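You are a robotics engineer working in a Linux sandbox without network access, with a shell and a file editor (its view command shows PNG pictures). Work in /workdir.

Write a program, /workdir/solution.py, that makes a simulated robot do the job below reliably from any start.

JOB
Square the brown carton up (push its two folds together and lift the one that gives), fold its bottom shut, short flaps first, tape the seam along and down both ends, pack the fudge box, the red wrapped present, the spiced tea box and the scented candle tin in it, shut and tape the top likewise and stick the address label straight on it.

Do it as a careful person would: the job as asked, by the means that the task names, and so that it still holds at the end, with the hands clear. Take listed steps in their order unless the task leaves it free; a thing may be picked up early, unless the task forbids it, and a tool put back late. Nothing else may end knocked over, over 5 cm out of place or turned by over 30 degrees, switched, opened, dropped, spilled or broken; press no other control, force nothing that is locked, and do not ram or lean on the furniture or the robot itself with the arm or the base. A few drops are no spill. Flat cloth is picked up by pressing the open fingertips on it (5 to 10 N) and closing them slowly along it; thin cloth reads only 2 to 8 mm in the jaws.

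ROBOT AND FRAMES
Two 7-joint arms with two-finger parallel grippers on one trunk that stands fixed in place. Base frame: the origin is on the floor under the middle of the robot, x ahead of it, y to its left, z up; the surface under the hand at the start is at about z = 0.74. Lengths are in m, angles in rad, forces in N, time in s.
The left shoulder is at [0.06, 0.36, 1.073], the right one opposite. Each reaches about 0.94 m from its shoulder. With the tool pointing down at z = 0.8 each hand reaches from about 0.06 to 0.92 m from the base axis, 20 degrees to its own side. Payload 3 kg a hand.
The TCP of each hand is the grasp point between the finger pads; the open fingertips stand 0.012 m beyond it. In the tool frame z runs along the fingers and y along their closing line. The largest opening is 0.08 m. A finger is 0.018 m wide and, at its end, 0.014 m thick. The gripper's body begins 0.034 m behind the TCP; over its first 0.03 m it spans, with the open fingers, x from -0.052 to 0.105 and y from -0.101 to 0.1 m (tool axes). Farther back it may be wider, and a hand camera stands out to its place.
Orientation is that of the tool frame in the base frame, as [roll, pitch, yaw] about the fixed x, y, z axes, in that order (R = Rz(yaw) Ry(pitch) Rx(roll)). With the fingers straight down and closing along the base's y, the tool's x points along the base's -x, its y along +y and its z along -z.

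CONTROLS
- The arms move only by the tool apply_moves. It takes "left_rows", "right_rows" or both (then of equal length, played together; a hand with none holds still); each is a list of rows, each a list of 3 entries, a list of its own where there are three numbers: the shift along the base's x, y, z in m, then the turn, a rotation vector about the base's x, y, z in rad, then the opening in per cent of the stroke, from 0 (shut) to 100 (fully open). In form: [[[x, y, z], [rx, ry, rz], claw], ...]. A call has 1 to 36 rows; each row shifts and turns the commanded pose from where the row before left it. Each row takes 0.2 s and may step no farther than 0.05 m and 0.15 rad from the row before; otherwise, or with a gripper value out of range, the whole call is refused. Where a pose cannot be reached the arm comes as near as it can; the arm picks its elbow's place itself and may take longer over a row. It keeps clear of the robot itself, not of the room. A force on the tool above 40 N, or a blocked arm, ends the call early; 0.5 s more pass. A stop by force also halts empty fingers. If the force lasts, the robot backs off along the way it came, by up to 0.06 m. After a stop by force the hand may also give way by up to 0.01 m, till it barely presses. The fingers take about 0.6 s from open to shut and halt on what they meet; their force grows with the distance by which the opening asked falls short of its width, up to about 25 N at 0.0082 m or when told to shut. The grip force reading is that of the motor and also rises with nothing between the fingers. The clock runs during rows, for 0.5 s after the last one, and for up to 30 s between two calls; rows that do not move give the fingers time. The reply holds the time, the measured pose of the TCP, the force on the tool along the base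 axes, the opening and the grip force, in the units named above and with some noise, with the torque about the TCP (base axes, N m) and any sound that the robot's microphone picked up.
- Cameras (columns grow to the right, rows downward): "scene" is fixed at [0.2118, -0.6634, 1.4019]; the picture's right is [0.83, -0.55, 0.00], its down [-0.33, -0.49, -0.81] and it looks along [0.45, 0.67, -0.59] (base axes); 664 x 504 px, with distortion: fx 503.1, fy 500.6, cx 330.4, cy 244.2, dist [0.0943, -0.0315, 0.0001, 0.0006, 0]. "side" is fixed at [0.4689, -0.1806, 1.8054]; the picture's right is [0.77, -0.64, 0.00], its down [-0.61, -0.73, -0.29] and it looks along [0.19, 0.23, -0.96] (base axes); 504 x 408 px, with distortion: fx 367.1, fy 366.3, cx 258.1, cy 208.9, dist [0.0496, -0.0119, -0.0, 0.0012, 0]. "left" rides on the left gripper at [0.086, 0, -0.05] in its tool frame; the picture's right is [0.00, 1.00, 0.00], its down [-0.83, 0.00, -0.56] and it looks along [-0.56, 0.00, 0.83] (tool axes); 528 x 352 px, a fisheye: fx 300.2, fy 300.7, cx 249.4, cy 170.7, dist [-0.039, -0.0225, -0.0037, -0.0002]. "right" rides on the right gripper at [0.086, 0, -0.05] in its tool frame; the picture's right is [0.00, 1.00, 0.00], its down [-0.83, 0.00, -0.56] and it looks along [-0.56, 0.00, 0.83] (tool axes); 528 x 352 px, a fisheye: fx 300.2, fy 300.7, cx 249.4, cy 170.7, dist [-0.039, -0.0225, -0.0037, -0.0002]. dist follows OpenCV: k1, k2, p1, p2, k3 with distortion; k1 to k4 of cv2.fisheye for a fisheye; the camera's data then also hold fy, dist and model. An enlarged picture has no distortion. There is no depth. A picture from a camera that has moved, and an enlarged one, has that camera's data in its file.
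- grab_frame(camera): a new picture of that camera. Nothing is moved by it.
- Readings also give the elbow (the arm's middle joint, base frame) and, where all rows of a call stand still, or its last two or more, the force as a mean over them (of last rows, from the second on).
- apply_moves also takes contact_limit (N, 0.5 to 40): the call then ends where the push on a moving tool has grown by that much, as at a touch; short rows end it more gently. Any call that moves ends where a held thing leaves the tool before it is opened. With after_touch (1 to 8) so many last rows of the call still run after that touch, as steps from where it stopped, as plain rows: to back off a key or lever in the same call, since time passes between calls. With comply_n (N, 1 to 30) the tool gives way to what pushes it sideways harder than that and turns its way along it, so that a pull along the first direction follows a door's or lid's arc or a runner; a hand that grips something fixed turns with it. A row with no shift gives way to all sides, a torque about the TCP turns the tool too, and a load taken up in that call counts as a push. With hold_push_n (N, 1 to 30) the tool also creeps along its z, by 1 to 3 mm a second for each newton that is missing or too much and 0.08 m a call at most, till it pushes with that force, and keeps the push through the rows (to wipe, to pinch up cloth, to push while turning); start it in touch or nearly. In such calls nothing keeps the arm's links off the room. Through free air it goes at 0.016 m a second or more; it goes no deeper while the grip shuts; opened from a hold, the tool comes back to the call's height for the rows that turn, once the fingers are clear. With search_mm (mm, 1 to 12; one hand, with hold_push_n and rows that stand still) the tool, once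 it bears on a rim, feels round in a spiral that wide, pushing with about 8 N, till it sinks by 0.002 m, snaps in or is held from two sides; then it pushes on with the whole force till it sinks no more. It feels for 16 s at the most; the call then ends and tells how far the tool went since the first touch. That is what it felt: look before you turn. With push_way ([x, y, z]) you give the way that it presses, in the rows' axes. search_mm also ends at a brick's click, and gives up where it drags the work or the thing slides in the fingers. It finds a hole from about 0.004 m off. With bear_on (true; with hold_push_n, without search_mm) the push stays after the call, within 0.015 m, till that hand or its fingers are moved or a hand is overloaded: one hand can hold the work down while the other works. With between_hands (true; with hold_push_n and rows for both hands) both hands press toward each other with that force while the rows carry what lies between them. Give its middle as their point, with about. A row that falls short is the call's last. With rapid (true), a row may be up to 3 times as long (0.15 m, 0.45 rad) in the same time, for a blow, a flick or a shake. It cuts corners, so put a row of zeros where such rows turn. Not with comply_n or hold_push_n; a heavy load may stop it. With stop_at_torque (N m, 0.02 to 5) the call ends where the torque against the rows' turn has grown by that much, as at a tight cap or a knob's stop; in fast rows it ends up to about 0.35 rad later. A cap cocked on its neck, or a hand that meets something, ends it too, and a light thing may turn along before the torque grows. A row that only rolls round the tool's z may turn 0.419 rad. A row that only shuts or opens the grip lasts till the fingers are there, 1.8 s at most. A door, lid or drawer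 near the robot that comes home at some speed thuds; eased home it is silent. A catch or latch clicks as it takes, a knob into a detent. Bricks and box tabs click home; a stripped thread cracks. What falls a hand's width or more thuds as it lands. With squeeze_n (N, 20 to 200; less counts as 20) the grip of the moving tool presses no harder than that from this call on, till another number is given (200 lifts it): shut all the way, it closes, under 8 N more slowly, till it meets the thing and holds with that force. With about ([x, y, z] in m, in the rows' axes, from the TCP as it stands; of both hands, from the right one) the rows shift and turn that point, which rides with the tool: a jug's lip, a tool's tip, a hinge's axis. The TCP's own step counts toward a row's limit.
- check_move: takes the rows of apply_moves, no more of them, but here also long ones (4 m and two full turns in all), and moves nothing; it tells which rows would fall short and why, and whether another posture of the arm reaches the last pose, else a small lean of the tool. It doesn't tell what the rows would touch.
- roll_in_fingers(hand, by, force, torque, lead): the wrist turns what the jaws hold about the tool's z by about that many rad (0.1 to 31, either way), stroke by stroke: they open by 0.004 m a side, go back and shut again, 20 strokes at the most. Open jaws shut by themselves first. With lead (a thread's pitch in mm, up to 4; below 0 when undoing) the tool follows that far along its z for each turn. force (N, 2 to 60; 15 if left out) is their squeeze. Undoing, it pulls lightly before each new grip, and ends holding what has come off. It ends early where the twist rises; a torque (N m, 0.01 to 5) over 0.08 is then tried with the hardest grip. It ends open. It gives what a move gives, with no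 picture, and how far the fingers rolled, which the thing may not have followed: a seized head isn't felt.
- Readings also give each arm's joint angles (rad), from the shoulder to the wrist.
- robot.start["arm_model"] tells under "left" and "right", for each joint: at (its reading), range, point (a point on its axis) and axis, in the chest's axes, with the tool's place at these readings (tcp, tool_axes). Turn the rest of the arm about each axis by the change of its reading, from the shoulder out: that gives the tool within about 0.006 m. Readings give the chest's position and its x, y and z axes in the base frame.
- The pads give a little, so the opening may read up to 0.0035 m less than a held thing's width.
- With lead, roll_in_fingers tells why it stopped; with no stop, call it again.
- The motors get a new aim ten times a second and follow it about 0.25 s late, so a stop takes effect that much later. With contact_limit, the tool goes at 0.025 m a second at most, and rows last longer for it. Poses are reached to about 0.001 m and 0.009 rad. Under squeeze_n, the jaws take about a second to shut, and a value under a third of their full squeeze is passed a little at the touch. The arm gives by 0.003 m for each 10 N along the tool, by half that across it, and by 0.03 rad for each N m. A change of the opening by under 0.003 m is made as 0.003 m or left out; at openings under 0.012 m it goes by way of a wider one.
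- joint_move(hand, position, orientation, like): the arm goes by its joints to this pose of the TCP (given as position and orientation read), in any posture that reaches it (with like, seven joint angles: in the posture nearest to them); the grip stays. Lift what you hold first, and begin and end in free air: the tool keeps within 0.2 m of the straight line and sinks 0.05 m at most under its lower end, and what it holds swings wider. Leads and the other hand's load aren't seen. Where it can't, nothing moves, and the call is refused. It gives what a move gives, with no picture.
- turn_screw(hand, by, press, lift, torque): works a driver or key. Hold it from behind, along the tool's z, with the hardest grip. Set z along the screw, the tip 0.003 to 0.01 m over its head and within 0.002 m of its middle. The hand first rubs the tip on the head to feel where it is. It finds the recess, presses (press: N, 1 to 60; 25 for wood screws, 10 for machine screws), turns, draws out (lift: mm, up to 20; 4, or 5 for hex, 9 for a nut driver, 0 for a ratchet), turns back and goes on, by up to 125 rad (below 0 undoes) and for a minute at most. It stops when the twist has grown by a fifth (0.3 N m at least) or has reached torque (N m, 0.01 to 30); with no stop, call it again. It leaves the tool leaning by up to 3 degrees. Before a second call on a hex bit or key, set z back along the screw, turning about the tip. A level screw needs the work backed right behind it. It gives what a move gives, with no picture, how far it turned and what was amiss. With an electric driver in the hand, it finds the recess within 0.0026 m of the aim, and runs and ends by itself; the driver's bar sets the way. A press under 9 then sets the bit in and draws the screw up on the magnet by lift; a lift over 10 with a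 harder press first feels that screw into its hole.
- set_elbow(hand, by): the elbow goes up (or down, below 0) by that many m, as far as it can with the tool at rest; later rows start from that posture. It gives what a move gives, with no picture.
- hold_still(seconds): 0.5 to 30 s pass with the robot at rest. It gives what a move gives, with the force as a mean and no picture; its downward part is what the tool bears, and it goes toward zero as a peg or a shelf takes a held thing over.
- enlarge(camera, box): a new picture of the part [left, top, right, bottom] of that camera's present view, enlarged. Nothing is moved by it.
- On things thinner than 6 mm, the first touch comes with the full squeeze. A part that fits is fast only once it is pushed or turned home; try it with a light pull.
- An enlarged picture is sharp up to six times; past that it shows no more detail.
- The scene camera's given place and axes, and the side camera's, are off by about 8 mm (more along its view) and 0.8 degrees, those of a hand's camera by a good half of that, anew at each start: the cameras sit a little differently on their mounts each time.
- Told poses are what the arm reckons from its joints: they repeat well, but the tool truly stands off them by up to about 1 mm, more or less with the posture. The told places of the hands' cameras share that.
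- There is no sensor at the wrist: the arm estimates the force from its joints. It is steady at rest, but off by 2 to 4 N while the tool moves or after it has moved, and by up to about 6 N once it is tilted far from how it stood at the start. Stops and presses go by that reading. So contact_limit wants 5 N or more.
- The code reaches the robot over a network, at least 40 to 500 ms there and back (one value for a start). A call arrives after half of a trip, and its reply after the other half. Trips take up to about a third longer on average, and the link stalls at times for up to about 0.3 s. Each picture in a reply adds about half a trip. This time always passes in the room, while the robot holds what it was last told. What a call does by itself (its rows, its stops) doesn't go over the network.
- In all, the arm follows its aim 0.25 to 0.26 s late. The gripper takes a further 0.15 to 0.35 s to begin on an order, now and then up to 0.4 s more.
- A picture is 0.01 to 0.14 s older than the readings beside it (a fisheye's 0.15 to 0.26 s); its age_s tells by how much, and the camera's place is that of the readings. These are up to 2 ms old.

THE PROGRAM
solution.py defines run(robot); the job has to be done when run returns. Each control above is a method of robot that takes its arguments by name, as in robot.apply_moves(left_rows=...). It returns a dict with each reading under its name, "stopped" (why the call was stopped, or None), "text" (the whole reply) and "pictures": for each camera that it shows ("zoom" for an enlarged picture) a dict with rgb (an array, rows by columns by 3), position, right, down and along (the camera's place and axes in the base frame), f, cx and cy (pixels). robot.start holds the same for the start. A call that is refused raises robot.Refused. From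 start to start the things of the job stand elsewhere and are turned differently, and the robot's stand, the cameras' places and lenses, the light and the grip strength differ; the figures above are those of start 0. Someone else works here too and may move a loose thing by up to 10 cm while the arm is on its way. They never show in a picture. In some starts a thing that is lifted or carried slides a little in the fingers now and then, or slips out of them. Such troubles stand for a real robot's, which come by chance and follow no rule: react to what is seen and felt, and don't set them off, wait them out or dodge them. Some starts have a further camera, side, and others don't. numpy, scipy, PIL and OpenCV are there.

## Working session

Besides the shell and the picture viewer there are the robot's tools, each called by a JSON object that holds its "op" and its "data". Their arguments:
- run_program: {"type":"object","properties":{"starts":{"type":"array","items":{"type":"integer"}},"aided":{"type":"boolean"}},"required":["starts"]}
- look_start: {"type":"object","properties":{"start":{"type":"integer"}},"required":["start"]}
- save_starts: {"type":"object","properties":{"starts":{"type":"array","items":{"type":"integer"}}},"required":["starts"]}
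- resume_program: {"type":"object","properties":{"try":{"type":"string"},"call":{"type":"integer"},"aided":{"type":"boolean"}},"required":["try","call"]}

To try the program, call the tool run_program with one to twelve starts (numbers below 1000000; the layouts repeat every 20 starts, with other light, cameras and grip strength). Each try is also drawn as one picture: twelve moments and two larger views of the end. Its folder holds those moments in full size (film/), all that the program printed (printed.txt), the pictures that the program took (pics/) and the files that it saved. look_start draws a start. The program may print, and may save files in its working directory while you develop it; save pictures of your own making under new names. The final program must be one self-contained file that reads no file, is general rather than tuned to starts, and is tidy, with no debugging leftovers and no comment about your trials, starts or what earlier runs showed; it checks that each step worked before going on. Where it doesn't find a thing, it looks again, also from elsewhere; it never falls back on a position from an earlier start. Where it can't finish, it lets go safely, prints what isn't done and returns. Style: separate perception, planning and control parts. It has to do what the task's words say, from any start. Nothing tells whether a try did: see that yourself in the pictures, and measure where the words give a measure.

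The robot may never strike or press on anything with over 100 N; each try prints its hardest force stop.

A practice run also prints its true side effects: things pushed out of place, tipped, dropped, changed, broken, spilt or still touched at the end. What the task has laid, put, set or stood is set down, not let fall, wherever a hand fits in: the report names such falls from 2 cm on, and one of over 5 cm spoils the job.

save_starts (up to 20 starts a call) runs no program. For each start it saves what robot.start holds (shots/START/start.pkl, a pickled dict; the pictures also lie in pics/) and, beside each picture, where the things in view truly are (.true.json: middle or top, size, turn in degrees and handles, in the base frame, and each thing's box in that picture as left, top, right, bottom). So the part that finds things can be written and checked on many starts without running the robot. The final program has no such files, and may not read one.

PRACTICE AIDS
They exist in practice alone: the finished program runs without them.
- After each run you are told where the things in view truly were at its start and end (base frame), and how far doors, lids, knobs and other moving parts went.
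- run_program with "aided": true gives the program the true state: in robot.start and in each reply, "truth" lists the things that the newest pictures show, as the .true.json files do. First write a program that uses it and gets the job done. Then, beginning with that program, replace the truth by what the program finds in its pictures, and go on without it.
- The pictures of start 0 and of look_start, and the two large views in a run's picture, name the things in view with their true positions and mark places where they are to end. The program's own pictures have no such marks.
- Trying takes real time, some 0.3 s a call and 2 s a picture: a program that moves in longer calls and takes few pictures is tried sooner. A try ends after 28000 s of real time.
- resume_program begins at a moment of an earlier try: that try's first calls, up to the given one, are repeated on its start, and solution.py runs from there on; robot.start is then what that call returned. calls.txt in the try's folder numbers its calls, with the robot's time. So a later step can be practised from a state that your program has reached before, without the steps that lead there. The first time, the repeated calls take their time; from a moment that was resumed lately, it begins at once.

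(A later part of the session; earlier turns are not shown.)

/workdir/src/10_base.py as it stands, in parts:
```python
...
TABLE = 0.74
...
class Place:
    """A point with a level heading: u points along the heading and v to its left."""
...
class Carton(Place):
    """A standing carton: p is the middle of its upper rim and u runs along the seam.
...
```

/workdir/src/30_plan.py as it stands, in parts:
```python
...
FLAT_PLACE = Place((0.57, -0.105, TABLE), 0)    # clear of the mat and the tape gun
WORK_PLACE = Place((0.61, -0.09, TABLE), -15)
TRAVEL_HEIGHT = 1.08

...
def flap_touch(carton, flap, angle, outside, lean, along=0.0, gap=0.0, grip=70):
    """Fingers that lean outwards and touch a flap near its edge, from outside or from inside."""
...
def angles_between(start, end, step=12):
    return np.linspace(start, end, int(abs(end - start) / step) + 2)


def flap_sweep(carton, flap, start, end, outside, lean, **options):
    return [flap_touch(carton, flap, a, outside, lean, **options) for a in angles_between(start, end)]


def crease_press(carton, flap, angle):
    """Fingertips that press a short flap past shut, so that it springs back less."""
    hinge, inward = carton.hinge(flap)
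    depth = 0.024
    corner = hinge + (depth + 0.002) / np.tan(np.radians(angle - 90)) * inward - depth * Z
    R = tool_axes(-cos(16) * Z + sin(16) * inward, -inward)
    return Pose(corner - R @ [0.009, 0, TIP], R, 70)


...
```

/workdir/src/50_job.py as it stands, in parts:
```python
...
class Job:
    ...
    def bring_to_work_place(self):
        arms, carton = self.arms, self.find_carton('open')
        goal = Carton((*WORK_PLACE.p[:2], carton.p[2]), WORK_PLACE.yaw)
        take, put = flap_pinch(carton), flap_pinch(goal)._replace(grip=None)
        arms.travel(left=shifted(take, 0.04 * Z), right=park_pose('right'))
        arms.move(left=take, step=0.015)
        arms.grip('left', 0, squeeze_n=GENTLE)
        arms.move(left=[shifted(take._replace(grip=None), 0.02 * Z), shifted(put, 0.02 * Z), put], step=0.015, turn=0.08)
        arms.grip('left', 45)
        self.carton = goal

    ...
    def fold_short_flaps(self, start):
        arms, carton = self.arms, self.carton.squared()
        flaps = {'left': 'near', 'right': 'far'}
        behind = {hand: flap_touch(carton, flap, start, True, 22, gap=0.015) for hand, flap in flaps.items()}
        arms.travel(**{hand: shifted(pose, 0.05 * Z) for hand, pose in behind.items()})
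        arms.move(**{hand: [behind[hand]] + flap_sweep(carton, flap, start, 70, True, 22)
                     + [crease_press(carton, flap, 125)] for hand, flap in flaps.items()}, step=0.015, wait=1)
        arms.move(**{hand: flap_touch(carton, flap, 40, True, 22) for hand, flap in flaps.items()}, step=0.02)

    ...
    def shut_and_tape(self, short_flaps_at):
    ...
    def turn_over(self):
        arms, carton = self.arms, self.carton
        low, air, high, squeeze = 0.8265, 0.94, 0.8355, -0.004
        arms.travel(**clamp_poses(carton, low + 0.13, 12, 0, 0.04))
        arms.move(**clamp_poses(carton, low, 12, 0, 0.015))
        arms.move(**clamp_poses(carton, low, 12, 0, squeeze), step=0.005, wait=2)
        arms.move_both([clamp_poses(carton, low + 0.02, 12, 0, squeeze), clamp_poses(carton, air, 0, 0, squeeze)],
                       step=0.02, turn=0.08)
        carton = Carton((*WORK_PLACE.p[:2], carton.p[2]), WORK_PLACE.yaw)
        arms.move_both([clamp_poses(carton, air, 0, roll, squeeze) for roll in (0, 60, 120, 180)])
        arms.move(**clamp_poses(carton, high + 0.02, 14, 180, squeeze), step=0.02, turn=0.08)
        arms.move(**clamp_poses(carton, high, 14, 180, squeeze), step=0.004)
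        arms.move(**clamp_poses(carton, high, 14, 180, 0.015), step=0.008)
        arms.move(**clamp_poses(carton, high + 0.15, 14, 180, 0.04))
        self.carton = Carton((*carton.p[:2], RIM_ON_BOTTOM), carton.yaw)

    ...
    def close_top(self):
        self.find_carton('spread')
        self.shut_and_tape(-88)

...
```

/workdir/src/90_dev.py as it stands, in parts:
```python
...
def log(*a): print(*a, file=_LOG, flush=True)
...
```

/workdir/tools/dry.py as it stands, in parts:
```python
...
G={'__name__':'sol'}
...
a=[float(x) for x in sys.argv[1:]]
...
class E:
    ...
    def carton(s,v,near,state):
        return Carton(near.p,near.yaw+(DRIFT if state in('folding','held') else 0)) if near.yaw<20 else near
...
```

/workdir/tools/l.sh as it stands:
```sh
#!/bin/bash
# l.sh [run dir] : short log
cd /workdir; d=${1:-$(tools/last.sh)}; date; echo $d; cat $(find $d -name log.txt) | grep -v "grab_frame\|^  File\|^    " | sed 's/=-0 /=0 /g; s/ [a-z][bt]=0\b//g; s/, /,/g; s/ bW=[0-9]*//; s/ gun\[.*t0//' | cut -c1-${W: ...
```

```bash
cd /workdir && cat src/80_truth.py src/90_dev.py dev/t1.py; for f in tools/b.sh tools/s.sh tools/g.sh tools/dry.py; do echo "--- $f"; cat $f; done; nproc; free -g
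```

```text
class Eyes:
    def __init__(s, arms): s.arms = arms
    def view(s, hand): return s.arms.picture(hand)
    def flat_carton(s, views, near): return true_flat()
    def carton(s, views, near, state): return true_carton(near)
    def gun(s, views):
        t = TRUTH.get('red tape gun', dict(centre=[0.65,-0.416], yaw=8.5)); return Place([*t['centre'][:2], GUN_HEIGHT], t['yaw'])
    def item(s, views, item, near=None):
        t = TRUTH[item.name]; return Place(np.array(t['centre']) + item.height / 2 * Z, 0 if item.round else wrap(t['yaw'], 180))
    def label(s, views):
        t = TRUTH['address label']; return Place(t['centre'], t['yaw'] + 90)
import sys, time, traceback
np.set_printoptions(precision=4, suppress=True, linewidth=200)
_LOG = open('log.txt', 'w'); TRUTH = {}; FRESH = {}
def log(*a): print(*a, file=_LOG, flush=True)
def true_flat():
    t = TRUTH['brown carton']; return Place([*(np.array(t['centre']) + 0.075 * heading(t['yaw']))[:2], TABLE], t['yaw'] + 90)
def true_wall():
    w = [(180 - t['now'] if 'back' in n else t['now']) for n, t in FRESH.items() if n.endswith('wall') and 'now' in t]
    return w[0] if w else 90
def true_carton(near):
    t = TRUTH['brown carton']; c = np.array(t['centre']); sg = 1 if c[2] > 0.83 else -1; w = true_wall(); yaw = t['yaw']
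    m = c + HALF_SHORT * heading(yaw + sg * w)
    if 'brown carton back wall' in FRESH: m = (c + FRESH['brown carton back wall']['centre']) / 2
    if 'brown carton left wall' in FRESH and 'brown carton right wall' in FRESH:
        d = np.array(FRESH['brown carton right wall']['centre']) - FRESH['brown carton left wall']['centre']; yaw = np.degrees(np.arctan2(d[1], d[0]))
    return Carton([*m[:2], RIM_ON_FLAPS if sg > 0 else RIM_ON_BOTTOM], wrap(yaw, 180, near.yaw), sg * (w - 90))
def state():
    o = []; c = FRESH.get('brown carton')
    if c: o.append('C%s y%s t%s' % (c['centre'], c['yaw'], c['tilt']))
    o += sorted('%s=%.0f' % (''.join(w[0] for w in n.split()[2:-1]) + ('W' if n.endswith('wall') else ''), t['now']) for n, t in FRESH.items() if n.startswith('brown carton ') and 'now' in t)
    o += ['%s%s y%s t%s' % (n.split()[-1][:3] if 'gun' in n or 'label' in n else n[:5], t['centre'], t['yaw'], t['tilt']) for n, t in FRESH.items() if n in WATCH]
    return ' '.join(o)
WATCH = set()
class Spy:
    def __init__(s, r, n0=0): s.r = r; s.start = r.start; s.Refused = r.Refused; s.n = n0; s.note(r.start)
    def note(s, reply):
        if reply.get('truth') is not None:
            FRESH.clear(); FRESH.update({t['name']: t for t in reply['truth']}); TRUTH.update(FRESH)
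    def __getattr__(s, name):
        def call(**kw):
            reply = getattr(s.r, name)(**kw); s.n += 1; s.note(reply)
            f = sys._getframe(1); who = []
            while f:
                if isinstance(f.f_locals.get('self'), Job): who.append('%s:%d' % (f.f_code.co_name, f.f_lineno))
                f = f.f_back
            extra = [l for l in reply['text'].split('\n') if not l.startswith(('time', 'left_', 'right_', 'chest', 'left joints', 'right joints', 'stops so far'))]
            if name == 'apply_moves':
                hs = ' '.join('%s%s o%.1f' % (h[0].upper(), np.round(reply[h + '_force']).astype(int).tolist(), reply[h + '_opening'] * 1000) for h in HANDS) + ' q%.2f g%.0f' % (reply['right_torque'][1], reply['right_grip_force'])
                log(s.n, 't%.0f' % reply['time'], who[0] if who else '', hs, '|', state(), *(['!!', reply['stopped']] if reply['stopped'] else []), *[e[:200] for e in extra])
            else: log(s.n, name, kw.get('camera', ''), who[:2], state())
            return reply
        return call
def run(robot):
    job = Job(Spy(robot, CALL0)); steps = job.steps()
    try: main(job, steps)
    except Exception: log(traceback.format_exc()); print(traceback.format_exc().splitlines()[-1])
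def play(job, steps, a=0, b=99):
    for i, (name, f) in list(enumerate(steps))[a:b]:
        log('=====', i, name); WATCH.clear()
        WATCH.update([name[9:]] if name.startswith('pack') else ['address label'] if 'label' in name else ['red tape gun']); f()
CALL0 = 0
def main(job, steps): play(job, steps)
CALL0=86
import re
def main(job,steps):
    a=job.arms; out=open('o.txt','w'); r=a.robot.r
    for rim in (RIM_ON_FLAPS,RIM_ON_BOTTOM):
      for yaw in (-17,-9):
        for y in (-0.13,-0.09,-0.04):
          res=[]
          for x in (0.56,0.58,0.60):
            c=Carton((x,y,rim),yaw); o=''
            for th in (14,19,24,30):
                marks=[(-0.136,0.011,62,0),(-0.136,0.004,45,0),(-0.132,-0.003,th,0),(-0.119,-0.003,th,0),(-0.119,-0.06,th,0),(-0.1235,-0.06,51,0),(-0.145,-0.06,58,0),(-0.235,-0.05,80,0)]
                rows,_=a._rows({'right':[gun_pose(c,*m) for m in marks]},0.05,0.15,0)
                t=r.check_move(right_rows=rows['right'][:36])['text']
                s=[float(v) for v in re.findall(r'short by ([0-9.]+) m',t)]
                o+=' %2.0f'%(max(s)*1000) if s else '  .'
                if s and 'once' not in TRUTH: TRUTH['once']=1; print(t[:600],file=out)
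            res.append(o)
          print(rim,yaw,y,' |'.join(res),file=out,flush=True)
--- tools/b.sh
#!/bin/bash
# b.sh [extra files] : truth-based dev build
cd /workdir; cat src/10_base.py src/30_plan.py src/40_control.py src/50_job.py src/80_truth.py src/90_dev.py "$@" > solution.py; python3 -m py_compile solution.py
--- tools/s.sh
#!/bin/bash
# s.sh run_dir [from] [to] : very short log of calls from..to
cd /workdir; W=400 tools/l.sh $1 | tail -n +2 | awk -v a=${2:-0} -v b=${3:-9999} '($1+0>=a && $1+0<=b) || $1+0==0' | sed 's/ bb=90//; s/ fb=90//; s/ lb=90//; s/ rb=90//; s/ rW=[0-9]*//; s/ t90//; s/\[0\./[./g; s/,0\./,./g; s/,-0\./,-./g; s/\.0 / /g' | cut -c1-${W:-190}
--- tools/g.sh
#!/bin/bash
# g.sh rundir : log with forces and only the watched thing
cd /workdir; sed -e 's/| C\[[^]]*\] y\([-0-9.]*\) t90/| y\1/' -e 's/ [bflr][Wbt]=-\?[0-9]*//g' -e 's/, /,/g' $1/log.txt | cut -c1-${W:-200} | tail -n ${2:-60}
--- tools/dry.py
"""dry.py x y yaw [drift] [from to]: kinematic dry run of the job; prints calls that miss or come near the stretch limit"""
import sys, pickle, numpy as np
K={}; exec(open('/workdir/tools/ik.py').read(),K)
G={'__name__':'sol'}
exec(''.join(open('/workdir/src/'+f).read() for f in ('10_base.py','30_plan.py','40_control.py','50_job.py')),G); globals().update({k:v for k,v in G.items() if not k.startswith('__')})
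a=[float(x) for x in sys.argv[1:]]
if a: G['WORK_PLACE']=Place((a[0],a[1],TABLE),a[2])
DRIFT=a[3] if len(a)>3 else 4
class Fake:
    Refused=Exception
    def __init__(s):
        s.start=dict(K['S']); s.q={h:np.array(s.start[h+'_joint angles']) for h in HANDS}
        s.P={h:[np.array(s.start[h+'_position'],float),Rotation.from_euler('xyz',s.start[h+'_orientation']).as_matrix(),0.08] for h in HANDS}; s.t=0
    def reply(s):
        r={'stopped':None,'text':'heard: rip snap','time':s.t}
        for h in HANDS: r.update({h+'_position':s.P[h][0].copy(),h+'_orientation':Rotation.from_matrix(s.P[h][1]).as_euler('xyz'),h+'_opening':s.P[h][2],h+'_force':[0,0,0]})
        return r
    def hold_still(s,seconds): s.t+=seconds; return s.reply()
    def apply_moves(s,**kw):
        f=sys._getframe(1); who=[]
        while f:
            if isinstance(f.f_locals.get('self'),Job): who.append('%s:%d'%(f.f_code.co_name,f.f_lineno-OFF))
            f=f.f_back
        for h in HANDS:
            worst=0; q4=9; near=9; lim=0
            for sh,sp,g in kw.get(h+'_rows',[]):
                P=s.P[h]; P[0]=P[0]+sh; P[1]=Rotation.from_rotvec(sp).as_matrix()@P[1]; P[2]=g*0.0008
                s.q[h],e=K['ik'](h,s.q[h],P[0],P[1],6); worst=max(worst,e); q4=min(q4,s.q[h][3])
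                pts=K['fk'](h,s.q[h],True)[2]; near=min(near,np.hypot(*pts[4][:2]),np.hypot(*pts[6][:2]))
                lo,hi=np.array(K['AM'][h]['range']).T; u=np.abs((s.q[h]-(lo+hi)/2)/((hi-lo)/2)); u[3]=0
                if u.max()>lim: lim=u.max(); j=u.argmax()+1
            if worst>0.003 or q4<0.85 or near<0.33 or lim>0.97: print('  %-5s %-42s err %2.0f elbow %.2f wrist-axis %.2f j%d %.2f'%(h,' '.join(who[:2]),worst*1000,q4,near,j,lim))
        s.t+=0.2*max(len(kw.get(h+'_rows',[])) for h in HANDS)+0.8
        return s.reply()
OFF=sum(len(open('/workdir/src/'+f).read().splitlines()) for f in ('10_base.py','30_plan.py','40_control.py'))
class E:
    def __init__(s,arms): pass
    def view(s,h): return None
    def flat_carton(s,v,near): return near
    def carton(s,v,near,state):
        return Carton(near.p,near.yaw+(DRIFT if state in('folding','held') else 0)) if near.yaw<20 else near
    def gun(s,v): return Place((0.65,-0.417,GUN_HEIGHT),8)
    def item(s,v,item,near=None): return Place({FUDGE:(0.63,0.2,0.776),PRESENT:(0.53,0.3,0.78),TEA:(0.63,0.295,0.784),CANDLE:(0.53,0.2,0.783)}[item],0)
    def label(s,v): return Place((0.76,0.21,LABEL_HEIGHT),0)
G['Eyes']=E
r=Fake(); job=Job(r)
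for name,f in job.steps():
    print(name,'t=%.0f'%r.t); f()
print('t=%.0f'%r.t)
2
               total        used        free      shared  buff/cache   available
Mem:               3           0           3           0           0           3
Swap:              0           0           0
```

```bash
cd /workdir && python3 - <<'E'
import re
p=open('src/30_plan.py').read()
p=p.replace("""WORK_PLACE = Place((0.61, -0.09, TABLE), -15)
""","""BOTTOM_PLACE = Place((0.60, -0.09, TABLE), -13)  # where both arms reach all of the standing carton
TOP_PLACE = Place((0.582, -0.09, TABLE), -13)
""")
p=p.replace("""def crease_press(""","""def short_flap_push(carton, flap, angle, gap=0.0):
    return flap_touch(carton, flap, angle, True, np.interp(angle, [-10, 50], [4, 22]), gap=gap)


def crease_press(""")
open('src/30_plan.py','w').write(p)
j=open('src/50_job.py').read()
j=j.replace("goal = Carton((*WORK_PLACE.p[:2], carton.p[2]), WORK_PLACE.yaw)","goal = Carton((*BOTTOM_PLACE.p[:2], carton.p[2]), BOTTOM_PLACE.yaw)")
j=j.replace("carton = Carton((*WORK_PLACE.p[:2], carton.p[2]), WORK_PLACE.yaw)","carton = Carton((*TOP_PLACE.p[:2], carton.p[2]), TOP_PLACE.yaw)")
j=j.replace("behind = {hand: flap_touch(carton, flap, start, True, 22, gap=0.015) for hand, flap in flaps.items()}","behind = {hand: short_flap_push(carton, flap, start, gap=0.012) for hand, flap in flaps.items()}")
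j=j.replace("[behind[hand]] + flap_sweep(carton, flap, start, 70, True, 22)","[behind[hand]] + [short_flap_push(carton, flap, a) for a in angles_between(start, 70)]")
j=j.replace("flap_touch(carton, flap, 40, True, 22) for hand","short_flap_push(carton, flap, 40) for hand")
j=j.replace("self.shut_and_tape(-88)","self.shut_and_tape(-75)")
open('src/50_job.py','w').write(j)
d=open('tools/dry.py').read()
d=d.replace("if a: G['WORK_PLACE']=Place((a[0],a[1],TABLE),a[2])\nDRIFT=a[3] if len(a)>3 else 4","DRIFT=a[0] if a else 2")
open('tools/dry.py','w').write(d)
E
python3 tools/dry.py 2
```

```text
lay the carton out t=0
square the carton up t=13
carry t=58
shut and tape the bottom t=75
  right tape:141 shut_and_tape:153                 err 13 elbow 2.67 wrist-axis 0.29 j5 0.96
  right tape:142 shut_and_tape:153                 err  0 elbow 3.02 wrist-axis 0.30 j5 0.94
  right tape:143 shut_and_tape:153                 err  0 elbow 2.83 wrist-axis 0.32 j5 0.93
  left  look:13 shut_and_tape:155                  err  0 elbow 2.40 wrist-axis 0.30 j6 0.52
  left  look:13 find_carton:51                     err  0 elbow 1.75 wrist-axis 0.30 j6 0.45
turn the carton over t=224
open the top t=249
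  right look:13 find_carton:51                     err  0 elbow 0.72 wrist-axis 0.50 j7 0.63
pack the fudge box t=276
pack the red wrapped present t=299
pack the spiced tea box t=325
pack the scented candle tin t=350
shut and tape the top t=375
  left  fold_short_flaps:80 shut_and_tape:148      err  0 elbow 1.96 wrist-axis 0.31 j7 0.58
  right fold_short_flaps:80 shut_and_tape:148      err  0 elbow 0.68 wrist-axis 0.50 j7 0.63
  right tape:141 shut_and_tape:153                 err 23 elbow 2.74 wrist-axis 0.29 j5 0.98
  right tape:142 shut_and_tape:153                 err  6 elbow 2.98 wrist-axis 0.30 j5 0.96
  right tape:143 shut_and_tape:153                 err  0 elbow 2.87 wrist-axis 0.30 j5 0.93
  right put_gun_back:120 shut_and_tape:154         err  0 elbow 2.29 wrist-axis 0.33 j5 0.73
  left  look:13 shut_and_tape:155                  err  0 elbow 2.39 wrist-axis 0.27 j6 0.66
  left  look:13 find_carton:51                     err  0 elbow 1.96 wrist-axis 0.28 j6 0.58
stick the label on t=516
t=579<string>:409: UserWarning: Gimbal lock detected. Setting third angle to zero since it is not possible to uniquely determine all angles.
```

```bash
cd /workdir && tools/b.sh
```

```text
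(no output)
```

{"op": "run_program", "data": {"starts": [1,4,7,11], "aided": true}}

```text
start 1: the program ran to its end; ended at 544 s after 220 calls; force stops 0; side effects: tape gun is still touched; picture: runs/066_start1/film.png
truly, at the start (base frame, m): brown carton middle [0.631, -0.094, 0.742], turned -76.0 degrees; fudge box middle [0.65, 0.204, 0.761], turned 5.0 degrees; brown carton inside top [0.588, -0.105, 0.818], turned -76.0 degrees; red wrapped present middle [0.54, 0.284, 0.763], turned 7.0 degrees; spiced tea box middle [0.64, 0.295, 0.765], turned 10.0 degrees; scented candle tin middle [0.552, 0.191, 0.764], turned -83.0 degrees; address label middle [0.764, 0.203, 0.815], turned -104.0 degrees; plywood mat middle [0.596, 0.243, 0.743], turned -83.0 degrees; brown carton back bottom flap middle [0.581, -0.261, 0.751], turned to 0.0 degrees (shut 90.0, open 0.0); label feeder middle [0.789, 0.197, 0.777], turned -104.0 degrees; brown carton front bottom flap middle [0.545, -0.115, 0.742], turned to 0.0 degrees (shut 90.0, open 0.0); brown carton back wall middle [0.667, -0.24, 0.751], turned to 178.0 degrees (shut 90.0, open 0.0); brown carton left bottom flap middle [0.54, -0.08, 0.748], turned to 0.0 degrees (shut 90.0, open 0.0); brown carton left wall middle [0.623, -0.06, 0.748], turned to 2.0 degrees (shut 90.0, open 0.0); brown carton back top flap middle [0.753, -0.218, 0.751], turned to 0.0 degrees (shut 90.0, open 0.0); red tape gun middle [0.649, -0.42, 0.769], turned 10.0 degrees
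truly, at the end (base frame, m): brown carton middle [0.599, -0.008, 0.792], turned -15.0 degrees; fudge box middle [0.645, -0.102, 0.762], turned -106.0 degrees; brown carton inside top [0.579, -0.082, 0.748], turned -15.0 degrees; spiced tea box middle [0.576, -0.106, 0.762], turned -105.0 degrees; scented candle tin middle [0.593, -0.043, 0.762], turned 173.0 degrees; address label middle [0.764, 0.203, 0.815], turned -104.0 degrees; brown carton right top flap middle [0.653, -0.103, 0.839], turned to 90.0 degrees (shut 90.0, open 0.0); red tape gun middle [0.471, -0.056, 1.003], turned -15.0 degrees; brown carton front top flap middle [0.589, -0.045, 0.843], turned to 90.3 degrees (shut 90.0, open 0.0); brown carton back top flap middle [0.575, -0.121, 0.843], turned to 90.3 degrees (shut 90.0, open 0.0); brown carton right wall middle [0.69, -0.112, 0.792], turned to 87.7 degrees (shut 90.0, open 0.0); brown carton right bottom flap middle [0.653, -0.103, 0.745], turned to 89.7 degrees (shut 90.0, open 0.0); brown carton back wall middle [0.565, -0.158, 0.792], turned to 92.3 degrees (shut 90.0, open 0.0); brown carton left top flap middle [0.511, -0.063, 0.839], turned to 90.0 degrees (shut 90.0, open 0.0); brown carton front bottom flap middle [0.589, -0.045, 0.742], turned to 90.0 degrees (shut 90.0, open 0.0); brown carton back bottom flap middle [0.575, -0.121, 0.742], turned to 90.0 degrees (shut 90.0, open 0.0)
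truly, parts that move: brown carton back bottom flap turns from 90 (shut) to 0 (open) degrees: 0 at the start, -62.9 to 90.3 on the way, 90 at the end; brown carton front bottom flap turns from 90 (shut) to 0 (open) degrees: 0 at the start, -79.1 to 90.3 on the way, 90 at the end; brown carton back wall turns from 90 (shut) to 0 (open) degrees: 178 at the start, 46.4 to 178 on the way, 92.3 at the end; brown carton left bottom flap turns from 90 (shut) to 0 (open) degrees: 0 at the start, 0 to 123.9 on the way, 89.7 at the end; brown carton left wall turns from 90 (shut) to 0 (open) degrees: 2 at the start, 2 to 133.6 on the way, 87.7 at the end; brown carton back top flap turns from 90 (shut) to 0 (open) degrees: 0 at the start, -62.2 to 90.3 on the way, 90.3 at the end; brown carton left top flap turns from 90 (shut) to 0 (open) degrees: 0 at the start, -64.1 to 124.1 on the way, 90 at the end; brown carton front top flap turns from 90 (shut) to 0 (open) degrees: 0 at the start, -78.9 to 90.3 on the way, 90.3 at the end
<run_path>.Trouble: a pose was out of reach

start 4: the program ran to its end; ended at 499 s after 219 calls; force stops 0; side effects: tape gun is still touched; picture: runs/066_start4/film.png
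truly, at the start (base frame, m): brown carton middle [0.634, -0.049, 0.742], turned -101.0 degrees; fudge box middle [0.63, 0.202, 0.761], turned -14.0 degrees; brown carton inside top [0.59, -0.041, 0.818], turned -101.0 degrees; red wrapped present middle [0.553, 0.314, 0.763], turned -12.0 degrees; spiced tea box middle [0.651, 0.292, 0.765], turned -9.0 degrees; scented candle tin middle [0.534, 0.222, 0.764], turned -102.0 degrees; address label middle [0.763, 0.218, 0.815], turned -95.0 degrees; brown carton back bottom flap middle [0.517, -0.179, 0.751], turned to 0.0 degrees (shut 90.0, open 0.0); brown carton back wall middle [0.604, -0.196, 0.751], turned to 178.0 degrees (shut 90.0, open 0.0); plywood mat middle [0.592, 0.257, 0.743], turned -102.0 degrees; brown carton front bottom flap middle [0.547, -0.032, 0.742], turned to 0.0 degrees (shut 90.0, open 0.0); brown carton right bottom flap middle [0.514, -0.214, 0.744], turned to -0.0 degrees (shut 90.0, open 0.0); brown carton left bottom flap middle [0.558, 0.002, 0.748], turned to 0.0 degrees (shut 90.0, open 0.0); brown carton right wall middle [0.597, -0.231, 0.744], turned to 2.0 degrees (shut 90.0, open 0.0); brown carton left wall middle [0.641, -0.015, 0.748], turned to 2.0 degrees (shut 90.0, open 0.0); brown carton back top flap middle [0.691, -0.214, 0.751], turned to 0.0 degrees (shut 90.0, open 0.0)
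truly, at the end (base frame, m): brown carton middle [0.597, -0.009, 0.792], turned -14.0 degrees; fudge box middle [0.644, -0.105, 0.762], turned -102.0 degrees; brown carton inside top [0.578, -0.083, 0.748], turned -14.0 degrees; red wrapped present middle [0.517, -0.072, 0.764], turned -101.0 degrees; spiced tea box middle [0.577, -0.106, 0.762], turned -103.0 degrees; scented candle tin middle [0.591, -0.044, 0.762], turned 155.0 degrees; address label middle [0.763, 0.218, 0.815], turned -95.0 degrees; brown carton right top flap middle [0.652, -0.103, 0.839], turned to 90.0 degrees (shut 90.0, open 0.0); red tape gun middle [0.47, -0.055, 1.004], turned -14.0 degrees; brown carton front top flap middle [0.587, -0.046, 0.843], turned to 90.3 degrees (shut 90.0, open 0.0); brown carton back top flap middle [0.574, -0.122, 0.843], turned to 90.3 degrees (shut 90.0, open 0.0); brown carton right wall middle [0.689, -0.111, 0.792], turned to 87.5 degrees (shut 90.0, open 0.0); brown carton right bottom flap middle [0.652, -0.103, 0.745], turned to 89.7 degrees (shut 90.0, open 0.0); brown carton back wall middle [0.565, -0.159, 0.792], turned to 92.5 degrees (shut 90.0, open 0.0); brown carton left top flap middle [0.51, -0.064, 0.839], turned to 90.0 degrees (shut 90.0, open 0.0); brown carton front bottom flap middle [0.587, -0.046, 0.742], turned to 90.0 degrees (shut 90.0, open 0.0)
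truly, parts that move: brown carton back bottom flap turns from 90 (shut) to 0 (open) degrees: 0 at the start, -62.9 to 90.3 on the way, 90 at the end; brown carton back wall turns from 90 (shut) to 0 (open) degrees: 178 at the start, 46.2 to 178 on the way, 92.5 at the end; brown carton front bottom flap turns from 90 (shut) to 0 (open) degrees: 0 at the start, -78.9 to 90.3 on the way, 90 at the end; brown carton right bottom flap turns from 90 (shut) to 0 (open) degrees: -0 at the start, -0 to 127.8 on the way, 89.7 at the end; brown carton left bottom flap turns from 90 (shut) to 0 (open) degrees: 0 at the start, 0 to 121.5 on the way, 89.7 at the end; brown carton right wall turns from 90 (shut) to 0 (open) degrees: 2 at the start, 2 to 133.8 on the way, 87.5 at the end; brown carton left wall turns from 90 (shut) to 0 (open) degrees: 2 at the start, 2 to 133.8 on the way, 87.5 at the end; brown carton back top flap turns from 90 (shut) to 0 (open) degrees: 0 at the start, -62.6 to 90.3 on the way, 90.3 at the end
<run_path>.Trouble: a pose was out of reach

start 7: the program ran to its end; ended at 503 s after 210 calls; force stops 0; side effects: parcel back top is still touched; parcel front top is still touched; picture: runs/066_start7/film.png
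truly, at the start (base frame, m): brown carton middle [0.673, -0.057, 0.742], turned -60.0 degrees; fudge box middle [0.624, 0.205, 0.761], turned 0.0 degrees; brown carton inside top [0.634, -0.079, 0.818], turned -60.0 degrees; red wrapped present middle [0.523, 0.296, 0.763], turned 2.0 degrees; spiced tea box middle [0.623, 0.297, 0.765], turned 5.0 degrees; scented candle tin middle [0.526, 0.202, 0.764], turned -88.0 degrees; address label middle [0.752, 0.213, 0.815], turned -69.0 degrees; plywood mat middle [0.575, 0.249, 0.743], turned -88.0 degrees; brown carton left bottom flap middle [0.581, -0.069, 0.748], turned to 0.0 degrees (shut 90.0, open 0.0); brown carton front bottom flap middle [0.596, -0.101, 0.742], turned to 0.0 degrees (shut 90.0, open 0.0); brown carton back bottom flap middle [0.671, -0.231, 0.751], turned to 0.0 degrees (shut 90.0, open 0.0); brown carton left wall middle [0.655, -0.026, 0.748], turned to 2.0 degrees (shut 90.0, open 0.0); brown carton right bottom flap middle [0.692, -0.259, 0.744], turned to -0.0 degrees (shut 90.0, open 0.0); label feeder middle [0.776, 0.223, 0.777], turned -69.0 degrees; brown carton back wall middle [0.748, -0.186, 0.751], turned to 178.0 degrees (shut 90.0, open 0.0); sponge middle [0.28, 0.588, 0.876]
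truly, at the end (base frame, m): brown carton middle [0.599, -0.008, 0.792], turned -14.0 degrees; fudge box middle [0.649, -0.103, 0.762], turned -104.0 degrees; brown carton inside top [0.581, -0.082, 0.748], turned -14.0 degrees; red wrapped present middle [0.515, -0.07, 0.764], turned -103.0 degrees; spiced tea box middle [0.579, -0.106, 0.763], turned -104.0 degrees; scented candle tin middle [0.593, -0.04, 0.762], turned 168.0 degrees; address label middle [0.752, 0.213, 0.815], turned -69.0 degrees; brown carton left top flap middle [0.512, -0.064, 0.839], turned to 90.0 degrees (shut 90.0, open 0.0); brown carton left wall middle [0.475, -0.056, 0.792], turned to 87.8 degrees (shut 90.0, open 0.0); brown carton back top flap middle [0.577, -0.121, 0.843], turned to 90.3 degrees (shut 90.0, open 0.0); brown carton front top flap middle [0.59, -0.045, 0.843], turned to 90.3 degrees (shut 90.0, open 0.0); brown carton left bottom flap middle [0.512, -0.064, 0.745], turned to 89.7 degrees (shut 90.0, open 0.0); brown carton back wall middle [0.568, -0.158, 0.792], turned to 92.2 degrees (shut 90.0, open 0.0); brown carton back bottom flap middle [0.577, -0.121, 0.742], turned to 90.0 degrees (shut 90.0, open 0.0); brown carton front bottom flap middle [0.59, -0.045, 0.742], turned to 90.0 degrees (shut 90.0, open 0.0); brown carton right top flap middle [0.655, -0.102, 0.839], turned to 90.0 degrees (shut 90.0, open 0.0)
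truly, parts that move: brown carton left bottom flap turns from 90 (shut) to 0 (open) degrees: 0 at the start, 0 to 124.8 on the way, 89.7 at the end; brown carton front bottom flap turns from 90 (shut) to 0 (open) degrees: 0 at the start, -78.5 to 90.3 on the way, 90 at the end; brown carton back bottom flap turns from 90 (shut) to 0 (open) degrees: 0 at the start, -62.8 to 90.3 on the way, 90 at the end; brown carton left wall turns from 90 (shut) to 0 (open) degrees: 2 at the start, 2 to 133.7 on the way, 87.8 at the end; brown carton right bottom flap turns from 90 (shut) to 0 (open) degrees: -0 at the start, -0 to 124.1 on the way, 89.8 at the end; brown carton back wall turns from 90 (shut) to 0 (open) degrees: 178 at the start, 46.3 to 178 on the way, 92.2 at the end; brown carton left top flap turns from 90 (shut) to 0 (open) degrees: 0 at the start, -63.3 to 124.6 on the way, 90 at the end; brown carton front top flap turns from 90 (shut) to 0 (open) degrees: 0 at the start, -78.8 to 90.3 on the way, 90.3 at the end
<run_path>.Trouble: a move was stopped: stopped in row 4 (right hand): the held thing left the tool; the commanded pose is now the measured one

start 11: the program ran to its end; ended at 8 s after 5 calls; force stops 1, the hardest at 47 N; side effects: parcel back is still touched; parcel left is still touched; picture: runs/066_start11/film.png
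truly, at the start (base frame, m): brown carton middle [0.631, -0.078, 0.742], turned -97.0 degrees; fudge box middle [0.629, 0.206, 0.761], turned -6.0 degrees; brown carton inside top [0.587, -0.072, 0.818], turned -97.0 degrees; red wrapped present middle [0.537, 0.306, 0.763], turned -4.0 degrees; spiced tea box middle [0.637, 0.297, 0.765], turned -1.0 degrees; scented candle tin middle [0.531, 0.212, 0.764], turned -94.0 degrees; address label middle [0.758, 0.224, 0.815], turned -108.0 degrees; brown carton back wall middle [0.613, -0.226, 0.751], turned to 178.0 degrees (shut 90.0, open 0.0); brown carton right wall middle [0.609, -0.261, 0.744], turned to 2.0 degrees (shut 90.0, open 0.0); brown carton back bottom flap middle [0.525, -0.215, 0.751], turned to 0.0 degrees (shut 90.0, open 0.0); brown carton right bottom flap middle [0.524, -0.251, 0.744], turned to -0.0 degrees (shut 90.0, open 0.0); brown carton back top flap middle [0.701, -0.237, 0.751], turned to 0.0 degrees (shut 90.0, open 0.0); brown carton right top flap middle [0.693, -0.272, 0.744], turned to -0.0 degrees (shut 90.0, open 0.0); brown carton front bottom flap middle [0.543, -0.067, 0.742], turned to 0.0 degrees (shut 90.0, open 0.0); red tape gun middle [0.653, -0.416, 0.769], turned 8.0 degrees; brown carton left wall middle [0.636, -0.043, 0.748], turned to 2.0 degrees (shut 90.0, open 0.0)
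truly, at the end (base frame, m): brown carton middle [0.631, -0.078, 0.742], turned -97.0 degrees; fudge box middle [0.629, 0.206, 0.761], turned -6.0 degrees; brown carton inside top [0.587, -0.072, 0.819], turned -97.0 degrees; red wrapped present middle [0.537, 0.306, 0.763], turned -4.0 degrees; spiced tea box middle [0.637, 0.297, 0.765], turned -1.0 degrees; scented candle tin middle [0.531, 0.212, 0.764], turned -94.0 degrees; address label middle [0.758, 0.224, 0.815], turned -108.0 degrees; brown carton left wall middle [0.636, -0.043, 0.748], turned to 2.0 degrees (shut 90.0, open 0.0); brown carton right wall middle [0.609, -0.261, 0.744], turned to 2.0 degrees (shut 90.0, open 0.0); brown carton back wall middle [0.613, -0.226, 0.751], turned to 178.0 degrees (shut 90.0, open 0.0); brown carton left bottom flap middle [0.551, -0.032, 0.748], turned to 0.0 degrees (shut 90.0, open 0.0); brown carton left top flap middle [0.72, -0.053, 0.748], turned to 0.0 degrees (shut 90.0, open 0.0); brown carton right bottom flap middle [0.524, -0.251, 0.744], turned to -0.0 degrees (shut 90.0, open 0.0); brown carton right top flap middle [0.693, -0.272, 0.744], turned to -0.0 degrees (shut 90.0, open 0.0); brown carton back bottom flap middle [0.525, -0.215, 0.751], turned to 0.0 degrees (shut 90.0, open 0.0); brown carton back top flap middle [0.701, -0.237, 0.751], turned to 0.0 degrees (shut 90.0, open 0.0)
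truly, parts that move: brown carton back wall turns from 90 (shut) to 0 (open) degrees: 178 at the start, 178 to 178 on the way, 178 at the end; brown carton right wall turns from 90 (shut) to 0 (open) degrees: 2 at the start, 2 to 2 on the way, 2 at the end; brown carton back bottom flap turns from 90 (shut) to 0 (open) degrees: 0 at the start, 0 to 0 on the way, 0 at the end; brown carton right bottom flap turns from 90 (shut) to 0 (open) degrees: -0 at the start, -0 to -0 on the way, -0 at the end; brown carton back top flap turns from 90 (shut) to 0 (open) degrees: 0 at the start, 0 to 0 on the way, 0 at the end; brown carton right top flap turns from 90 (shut) to 0 (open) degrees: -0 at the start, -0 to -0 on the way, -0 at the end; brown carton front bottom flap turns from 90 (shut) to 0 (open) degrees: 0 at the start, 0 to 0 on the way, 0 at the end; brown carton left wall turns from 90 (shut) to 0 (open) degrees: 2 at the start, 2 to 2 on the way, 2 at the end
<run_path>.Trouble: a move was stopped: stopped in row 4 (right hand): the force on the tool passed its limit at 47 N (the readings are from after the stop); the commanded pose is now the measured one
```

```bash
cd /workdir && tools/s.sh runs/066_start11 0 6; grep -n "=====" runs/066_start1/log.txt; W=170 tools/g.sh runs/066_start1 24; echo; W=170 tools/g.sh runs/066_start7 22 | head -12
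```

```text
runs/066_start11
===== 0 lay the carton out
1 t3 look:503 L[0,0,-1] o80.1 R[0,0,0] o80.1 q0.24 g0 | C[.631,-.078,.742] y-97 t0 lW=2 rt=-0
4 t6 lay_out:515 L[1,-1,-1] o56.1 R[0,0,1] o56.1 q0.00 g0 | C[.631,-.078,.742] y-97 t0 lW=2 rt=-0
5 t8 lay_out:516 L[1,0,1] o56.1 R[1,0,3] o56.1 q0.18 g0 | C[.631,-.078,.742] y-97 t0 lW=2 !! stopped in row 4 (right hand): the force on the tool passed its limit at 47 N (the readings are f
Traceback (most recent call last):
<run_path>.Trouble: a move was stopped: stopped in row 4 (right hand): the force on the tool passed its limit at 47 N (the readings are from after the stop); the commanded pose is now the me

1:===== 0 lay the carton out
11:===== 1 square the carton up
24:===== 2 carry
33:===== 3 shut and tape the bottom
100:===== 4 turn the carton over
110:===== 5 open the top
123:===== 6 pack the fudge box
139:===== 7 pack the red wrapped present
155:===== 8 pack the spiced tea box
172:===== 9 pack the scented candle tin
188:===== 10 shut and tape the top
    try: main(job,steps)
         ~~~~^^^^^^^^^^^^
  File "solution.py",line 805,in main
    def main(job,steps): play(job,steps)
                          ~~~~^^^^^^^^^^^^
  File "solution.py",line 803,in play
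    WATCH.update([name[9:]] if name.startswith('pack') else ['address label'] if 'label' in name else ['red tape gun']); f()
                                                                                                                         ~^^
  File "solution.py",line 701,in close_top
    self.shut_and_tape(-75)
    ~~~~~~~~~~~~~~~~~~^^^^^
  File "solution.py",line 643,in shut_and_tape
    self.tape()
    ~~~~~~~~~^^
  File "solution.py",line 630,in tape
    self.hold_top(0.065,0.005,18,20)
    ~~~~~~~~~~~~~^^^^^^^^^^^^^^^^^^^^^^
  File "solution.py",line 618,in hold_top
    arms.move(left=top_hold(self.carton,along,across,lean,0.004),step=0.012)
    ~~~~~~~~~^^^^^^^^^^^^^^^^^^^^^^^^^^^^^^^^^^^^^^^^^^^^^^^^^^^^^^^^^^^^^^^^^^^^
  File "solution.py",line 425,in move
    raise Trouble('a pose was out of reach')
<run_path>.Trouble: a pose was out of reach


  File "solution.py",line 798,in run
    try: main(job,steps)
         ~~~~^^^^^^^^^^^^
  File "solution.py",line 805,in main
    def main(job,steps): play(job,steps)
                          ~~~~^^^^^^^^^^^^
  File "solution.py",line 803,in play
    WATCH.update([name[9:]] if name.startswith('pack') else ['address label'] if 'label' in name else ['red tape gun']); f()
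                                                                                                                         ~^^
  File "solution.py",line 701,in close_top
    self.shut_and_tape(-75)
    ~~~~~~~~~~~~~~~~~~^^^^^
```

View /workdir/runs/066_start1/film.png

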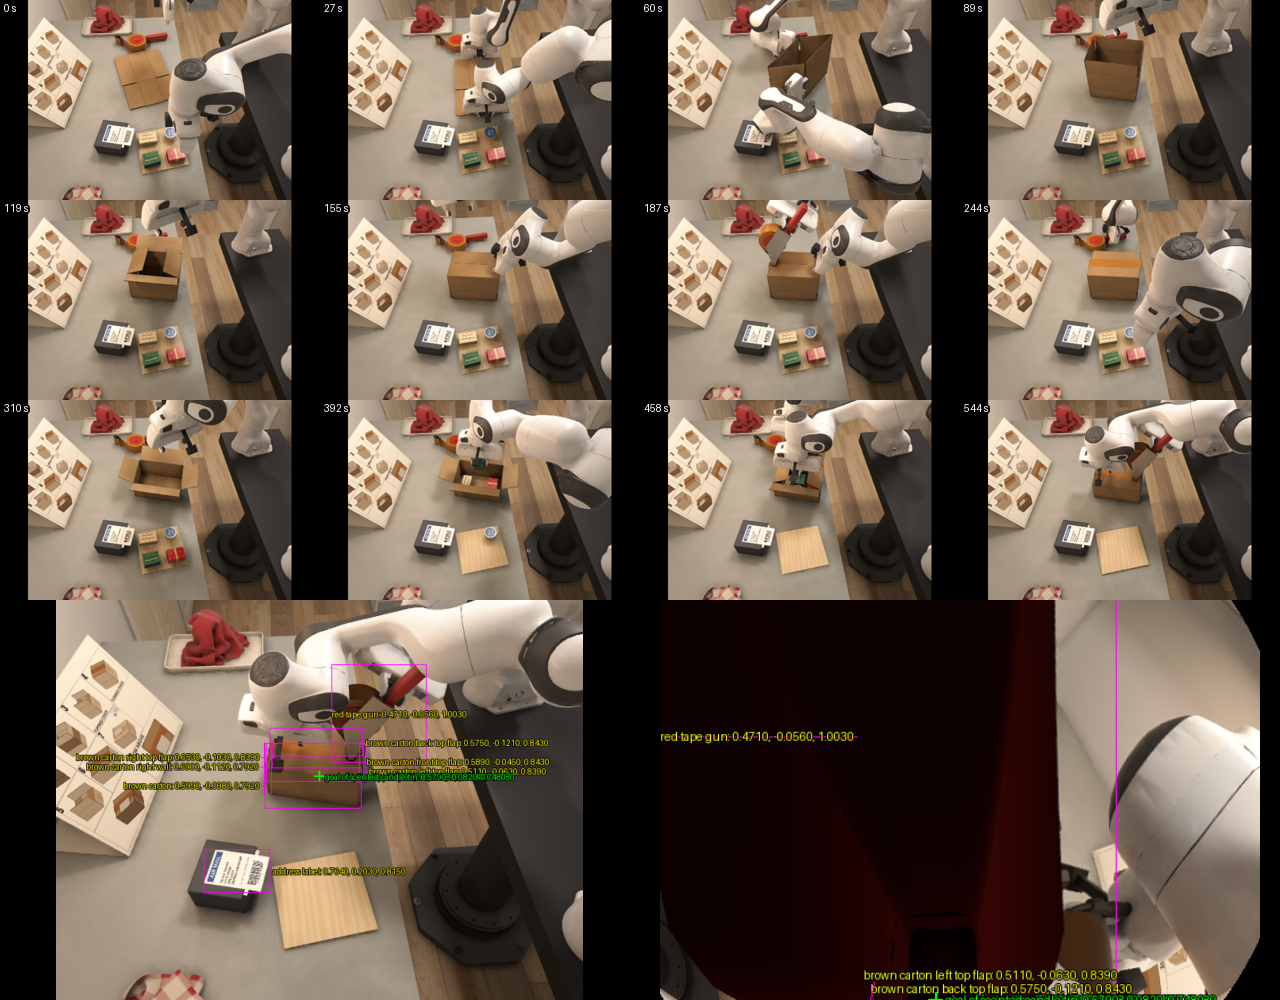

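```bash
cd /workdir && sed -i 's/except Exception: log(traceback.format_exc()); print(traceback.format_exc().splitlines()\[-1\])/except Exception as e: log("EXC", repr(e)[:200], [(f.name, f.lineno) for f in traceback.extract_tb(e.__traceback__)][2:]); print(repr(e)[:150])/' src/90_dev.py; cat > tools/g.sh <<'E'
#!/bin/bash
# g.sh rundir from to: log with forces and only the watched thing
cd /workdir; sed -e 's/| C\[[^]]*\] y\([-0-9.]*\) t90/| y\1/' -e 's/ [bflr][Wbt]=-\?[0-9]*//g' -e 's/, /,/g; s/\[0\./[./g; s/,0\./,./g; s/,-0\./,-./g' $1/log.txt | awk -v a=${2:-0} -v b=${3:-9999} '($1+0>=a && $1+0<=b && $1+0>0) || $1=="EXC"' | cut -c1-${W:-170}
E
W=330 tools/g.sh runs/066_start1 208 222; echo; tools/g.sh runs/066_start7 200 222; echo;  tools/g.sh runs/066_start7 66 88
```

```text
208 t507 take_gun:606 L[1,-1,16] o71.8 R[1,-2,-4] o22.0 q0.24 g22 | y-15.0 gun[.656,-.416,.968] y10.0 t1
209 t513 tape:623 L[1,-1,16] o71.8 R[-1,1,-6] o22.0 q0.35 g23 | y-15.0 gun[.77,-.136,.956] y-16.0 t90
210 t515 tape:624 L[0,-1,16] o71.8 R[-1,-1,-5] o22.0 q0.34 g23 | y-15.0 gun[.758,-.131,.945] y-16.0 t90
211 t519 tape:626 L[0,0,16] o71.8 R[5,-1,-6] o24.3 q-0.40 g23 | y-15.0 gun[.74,-.128,.945] y-16.0 t90 heard: rip
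212 t525 tape:627 L[1,-1,16] o71.8 R[1,0,2] o22.4 q-0.24 g23 | y-15.0 gun[.636,-.099,1.003] y-15.0 t90 heard: rip,rip,rip
213 t528 hold_top:616 L[1,0,-1] o48.3 R[0,0,3] o22.4 q-0.15 g23 | y-15.0 gun[.635,-.099,1.003] y-15.0 t90
214 t529 hold_top:617 L[0,1,0] o48.3 R[-1,1,2] o22.4 q-0.24 g23 | y-15.0 gun[.636,-.099,1.003] y-15.0 t90
215 t531 hold_top:618 L[1,0,5] o48.3 R[-1,1,2] o22.4 q-0.25 g23 | y-15.0 gun[.636,-.099,1.003] y-15.0 t90
216 t534 hold_top:619 L[-3,1,16] o48.3 R[-1,1,1] o22.4 q-0.27 g23 | y-15.0 gun[.635,-.099,1.003] y-15.0 t90
217 t540 tape:629 L[-3,1,16] o48.3 R[1,0,3] o22.4 q-0.22 g24 | y-15.0 gun[.471,-.056,1.003] y-15.0 t90 heard: rip,rip,rip
218 t541 hold_top:616 L[0,0,-1] o48.3 R[0,0,4] o22.4 q-0.21 g23 | y-15.0 gun[.471,-.056,1.003] y-15.0 t90
219 t542 hold_top:617 L[0,0,-1] o48.3 R[0,0,3] o22.4 q-0.19 g24 | y-15.0 gun[.471,-.056,1.003] y-15.0 t90
220 t544 hold_top:618 L[0,-1,2] o48.3 R[0,0,4] o22.4 q-0.21 g23 | y-15.0 gun[.471,-.056,1.003] y-15.0 t90 left hand out of reach,approached as far as the arm can: row 2 (row 2: the arm would meet the other arm; short by 0.007 m and 0.0 rad)

200 t480 fold_long_flaps:593 L[1,-1,11] o71.3 R[1,0,2] o0.0 q0.23 g21 | y-14.0
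201 t482 fold_long_flaps:594 L[-1,-1,16] o71.3 R[1,0,3] o0.0 q0.24 g21 | y-14.0
202 t486 look:503 L[-1,-1,16] o71.3 R[1,2,1] o79.9 q0.35 g0 | y-14.0
203 grab_frame right ['look:504','shut_and_tape:641'] C[.599,-.008,.792] y-14.0 t90
204 t491 look:503 L[-1,-1,15] o71.3 R[1,2,0] o79.9 q-0.03 g0 | y-14.0
205 grab_frame right ['look:504','take_gun:600'] C[.599,-.008,.792] y-14.0 t90
206 t494 take_gun:603 L[-1,-2,15] o71.3 R[0,1,2] o43.9 q0.15 g0 | y-14.0 gun[.652,-.418,.769] y11.0 t0
207 t496 take_gun:604 L[-1,-1,15] o71.3 R[1,1,0] o43.9 q0.19 g0 | y-14.0 gun[.652,-.418,.769] y11.0 t0
208 t498 take_gun:605 L[0,-2,15] o71.3 R[0,-1,4] o22.0 q0.55 g29 | y-14.0 gun[.651,-.417,.769] y11.0 t0
209 t501 take_gun:606 L[0,-1,16] o71.3 R[0,0,-6] o22.0 q0.41 g29 | y-14.0 gun[.651,-.418,.968] y11.0 t0
210 t503 tape:623 L[-1,-2,14] o71.3 R[0,-1,-1] o0.0 q-0.01 g22 | y-14.0 !! stopped in row 4 (right hand): the held thing left the tool; the commanded pose is now the meas

66 t168 take_gun:605 L[0,-1,17] o71.6 R[-1,0,2] o22.0 q0.12 g30 | y171.0 gun[.649,-.419,.769] y10.0 t0
67 t170 take_gun:606 L[0,-1,16] o71.6 R[-1,0,-5] o22.0 q0.38 g29 | y171.0 gun[.649,-.42,.969] y10.0 t0
68 t176 tape:623 L[0,-2,16] o71.6 R[-1,0,0] o22.0 q0.09 g29 | y171.0 gun[.792,-.112,1.031] y-6.0 t90
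69 t177 tape:624 L[0,-2,16] o71.6 R[-1,0,1] o22.0 q0.21 g29 | y171.0 gun[.779,-.11,1.021] y-12.0 t90
70 t181 tape:626 L[0,-2,16] o71.6 R[6,0,1] o24.1 q-0.94 g29 | y171.0 gun[.762,-.108,1.021] y-21.0 t89 heard: rip
71 t186 tape:627 L[0,-1,17] o71.6 R[0,0,7] o22.0 q-0.26 g29 | y171.0 gun[.654,-.091,1.078] y-11.0 t89 heard: rip,rip,rip
72 t190 hold_top:616 L[0,-1,3] o48.2 R[-1,1,10] o22.0 q-0.15 g29 | y171.0 gun[.654,-.091,1.078] y-11.0 t89
73 t191 hold_top:617 L[0,0,3] o48.2 R[0,0,9] o22.0 q-0.13 g29 | y171.0 gun[.653,-.091,1.078] y-11.0 t89
74 t192 hold_top:618 L[0,0,8] o48.2 R[0,0,9] o22.0 q-0.11 g29 | y171.0 gun[.653,-.091,1.078] y-11.0 t89
75 t195 hold_top:619 L[-2,1,16] o48.2 R[0,0,9] o22.0 q-0.14 g29 | y171.0 gun[.653,-.091,1.078] y-11.0 t89
76 t201 tape:629 L[-2,0,16] o48.2 R[1,-1,10] o22.0 q-0.45 g29 | y171.0 gun[.486,-.065,1.078] y-11.0 t89 heard: rip,rip,rip
77 t202 hold_top:616 L[1,0,3] o48.2 R[-1,1,11] o22.0 q-0.38 g29 | y171.0 gun[.486,-.064,1.078] y-11.0 t89
78 t204 hold_top:617 L[3,0,0] o48.2 R[-2,0,11] o22.0 q-0.39 g29 | y171.0 gun[.486,-.065,1.078] y-11.0 t89
79 t205 hold_top:618 L[1,0,3] o48.2 R[-1,1,10] o22.0 q-0.29 g29 | y171.0 gun[.486,-.065,1.078] y-11.0 t89
80 t208 hold_top:619 L[-3,0,20] o48.6 R[0,1,10] o22.0 q-0.32 g29 | y171.0 gun[.486,-.065,1.078] y-11.0 t89
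81 t214 tape:631 L[1,0,20] o48.6 R[-8,1,1] o22.3 q1.21 g29 | y171.0 gun[.365,-.046,1.003] y-10.0 t90 heard: rip,rip
82 t218 tape:632 L[1,0,20] o48.6 R[-8,2,3] o22.7 q1.13 g29 | y171.0 gun[.366,-.047,.945] y-11.0 t90 heard: rip
83 t221 tape:633 L[1,0,20] o48.6 R[-7,2,3] o22.3 q0.67 g29 | y171.0 gun[.427,-.056,.995] y-11.0 t89
84 t225 tape:634 L[0,0,20] o48.6 R[2,1,-1] o22.0 q0.17 g29 | y171.0 gun[.391,-.05,1.012] y-17.0 t89 heard: snap
85 t229 tape:635 L[2,-1,1] o48.2 R[-2,0,1] o22.0 q0.19 g29 | y171.0 gun[.392,-.05,1.011] y-16.0 t89
86 t230 tape:635 L[2,-1,2] o48.2 R[-2,0,1] o22.0 q0.25 g29 | y171.0 gun[.392,-.05,1.011] y-16.0 t89
87 t236 put_gun_back:610 L[1,0,3] o48.2 R[-1,0,-3] o22.0 q0.24 g29 | y171.0 gun[.652,-.419,.794] y10.0 t1
88 t238 put_gun_back:611 L[2,-1,2] o48.2 R[0,0,-2] o22.0 q0.25 g29 | y171.0 gun[.651,-.418,.77] y10.0 t0
```

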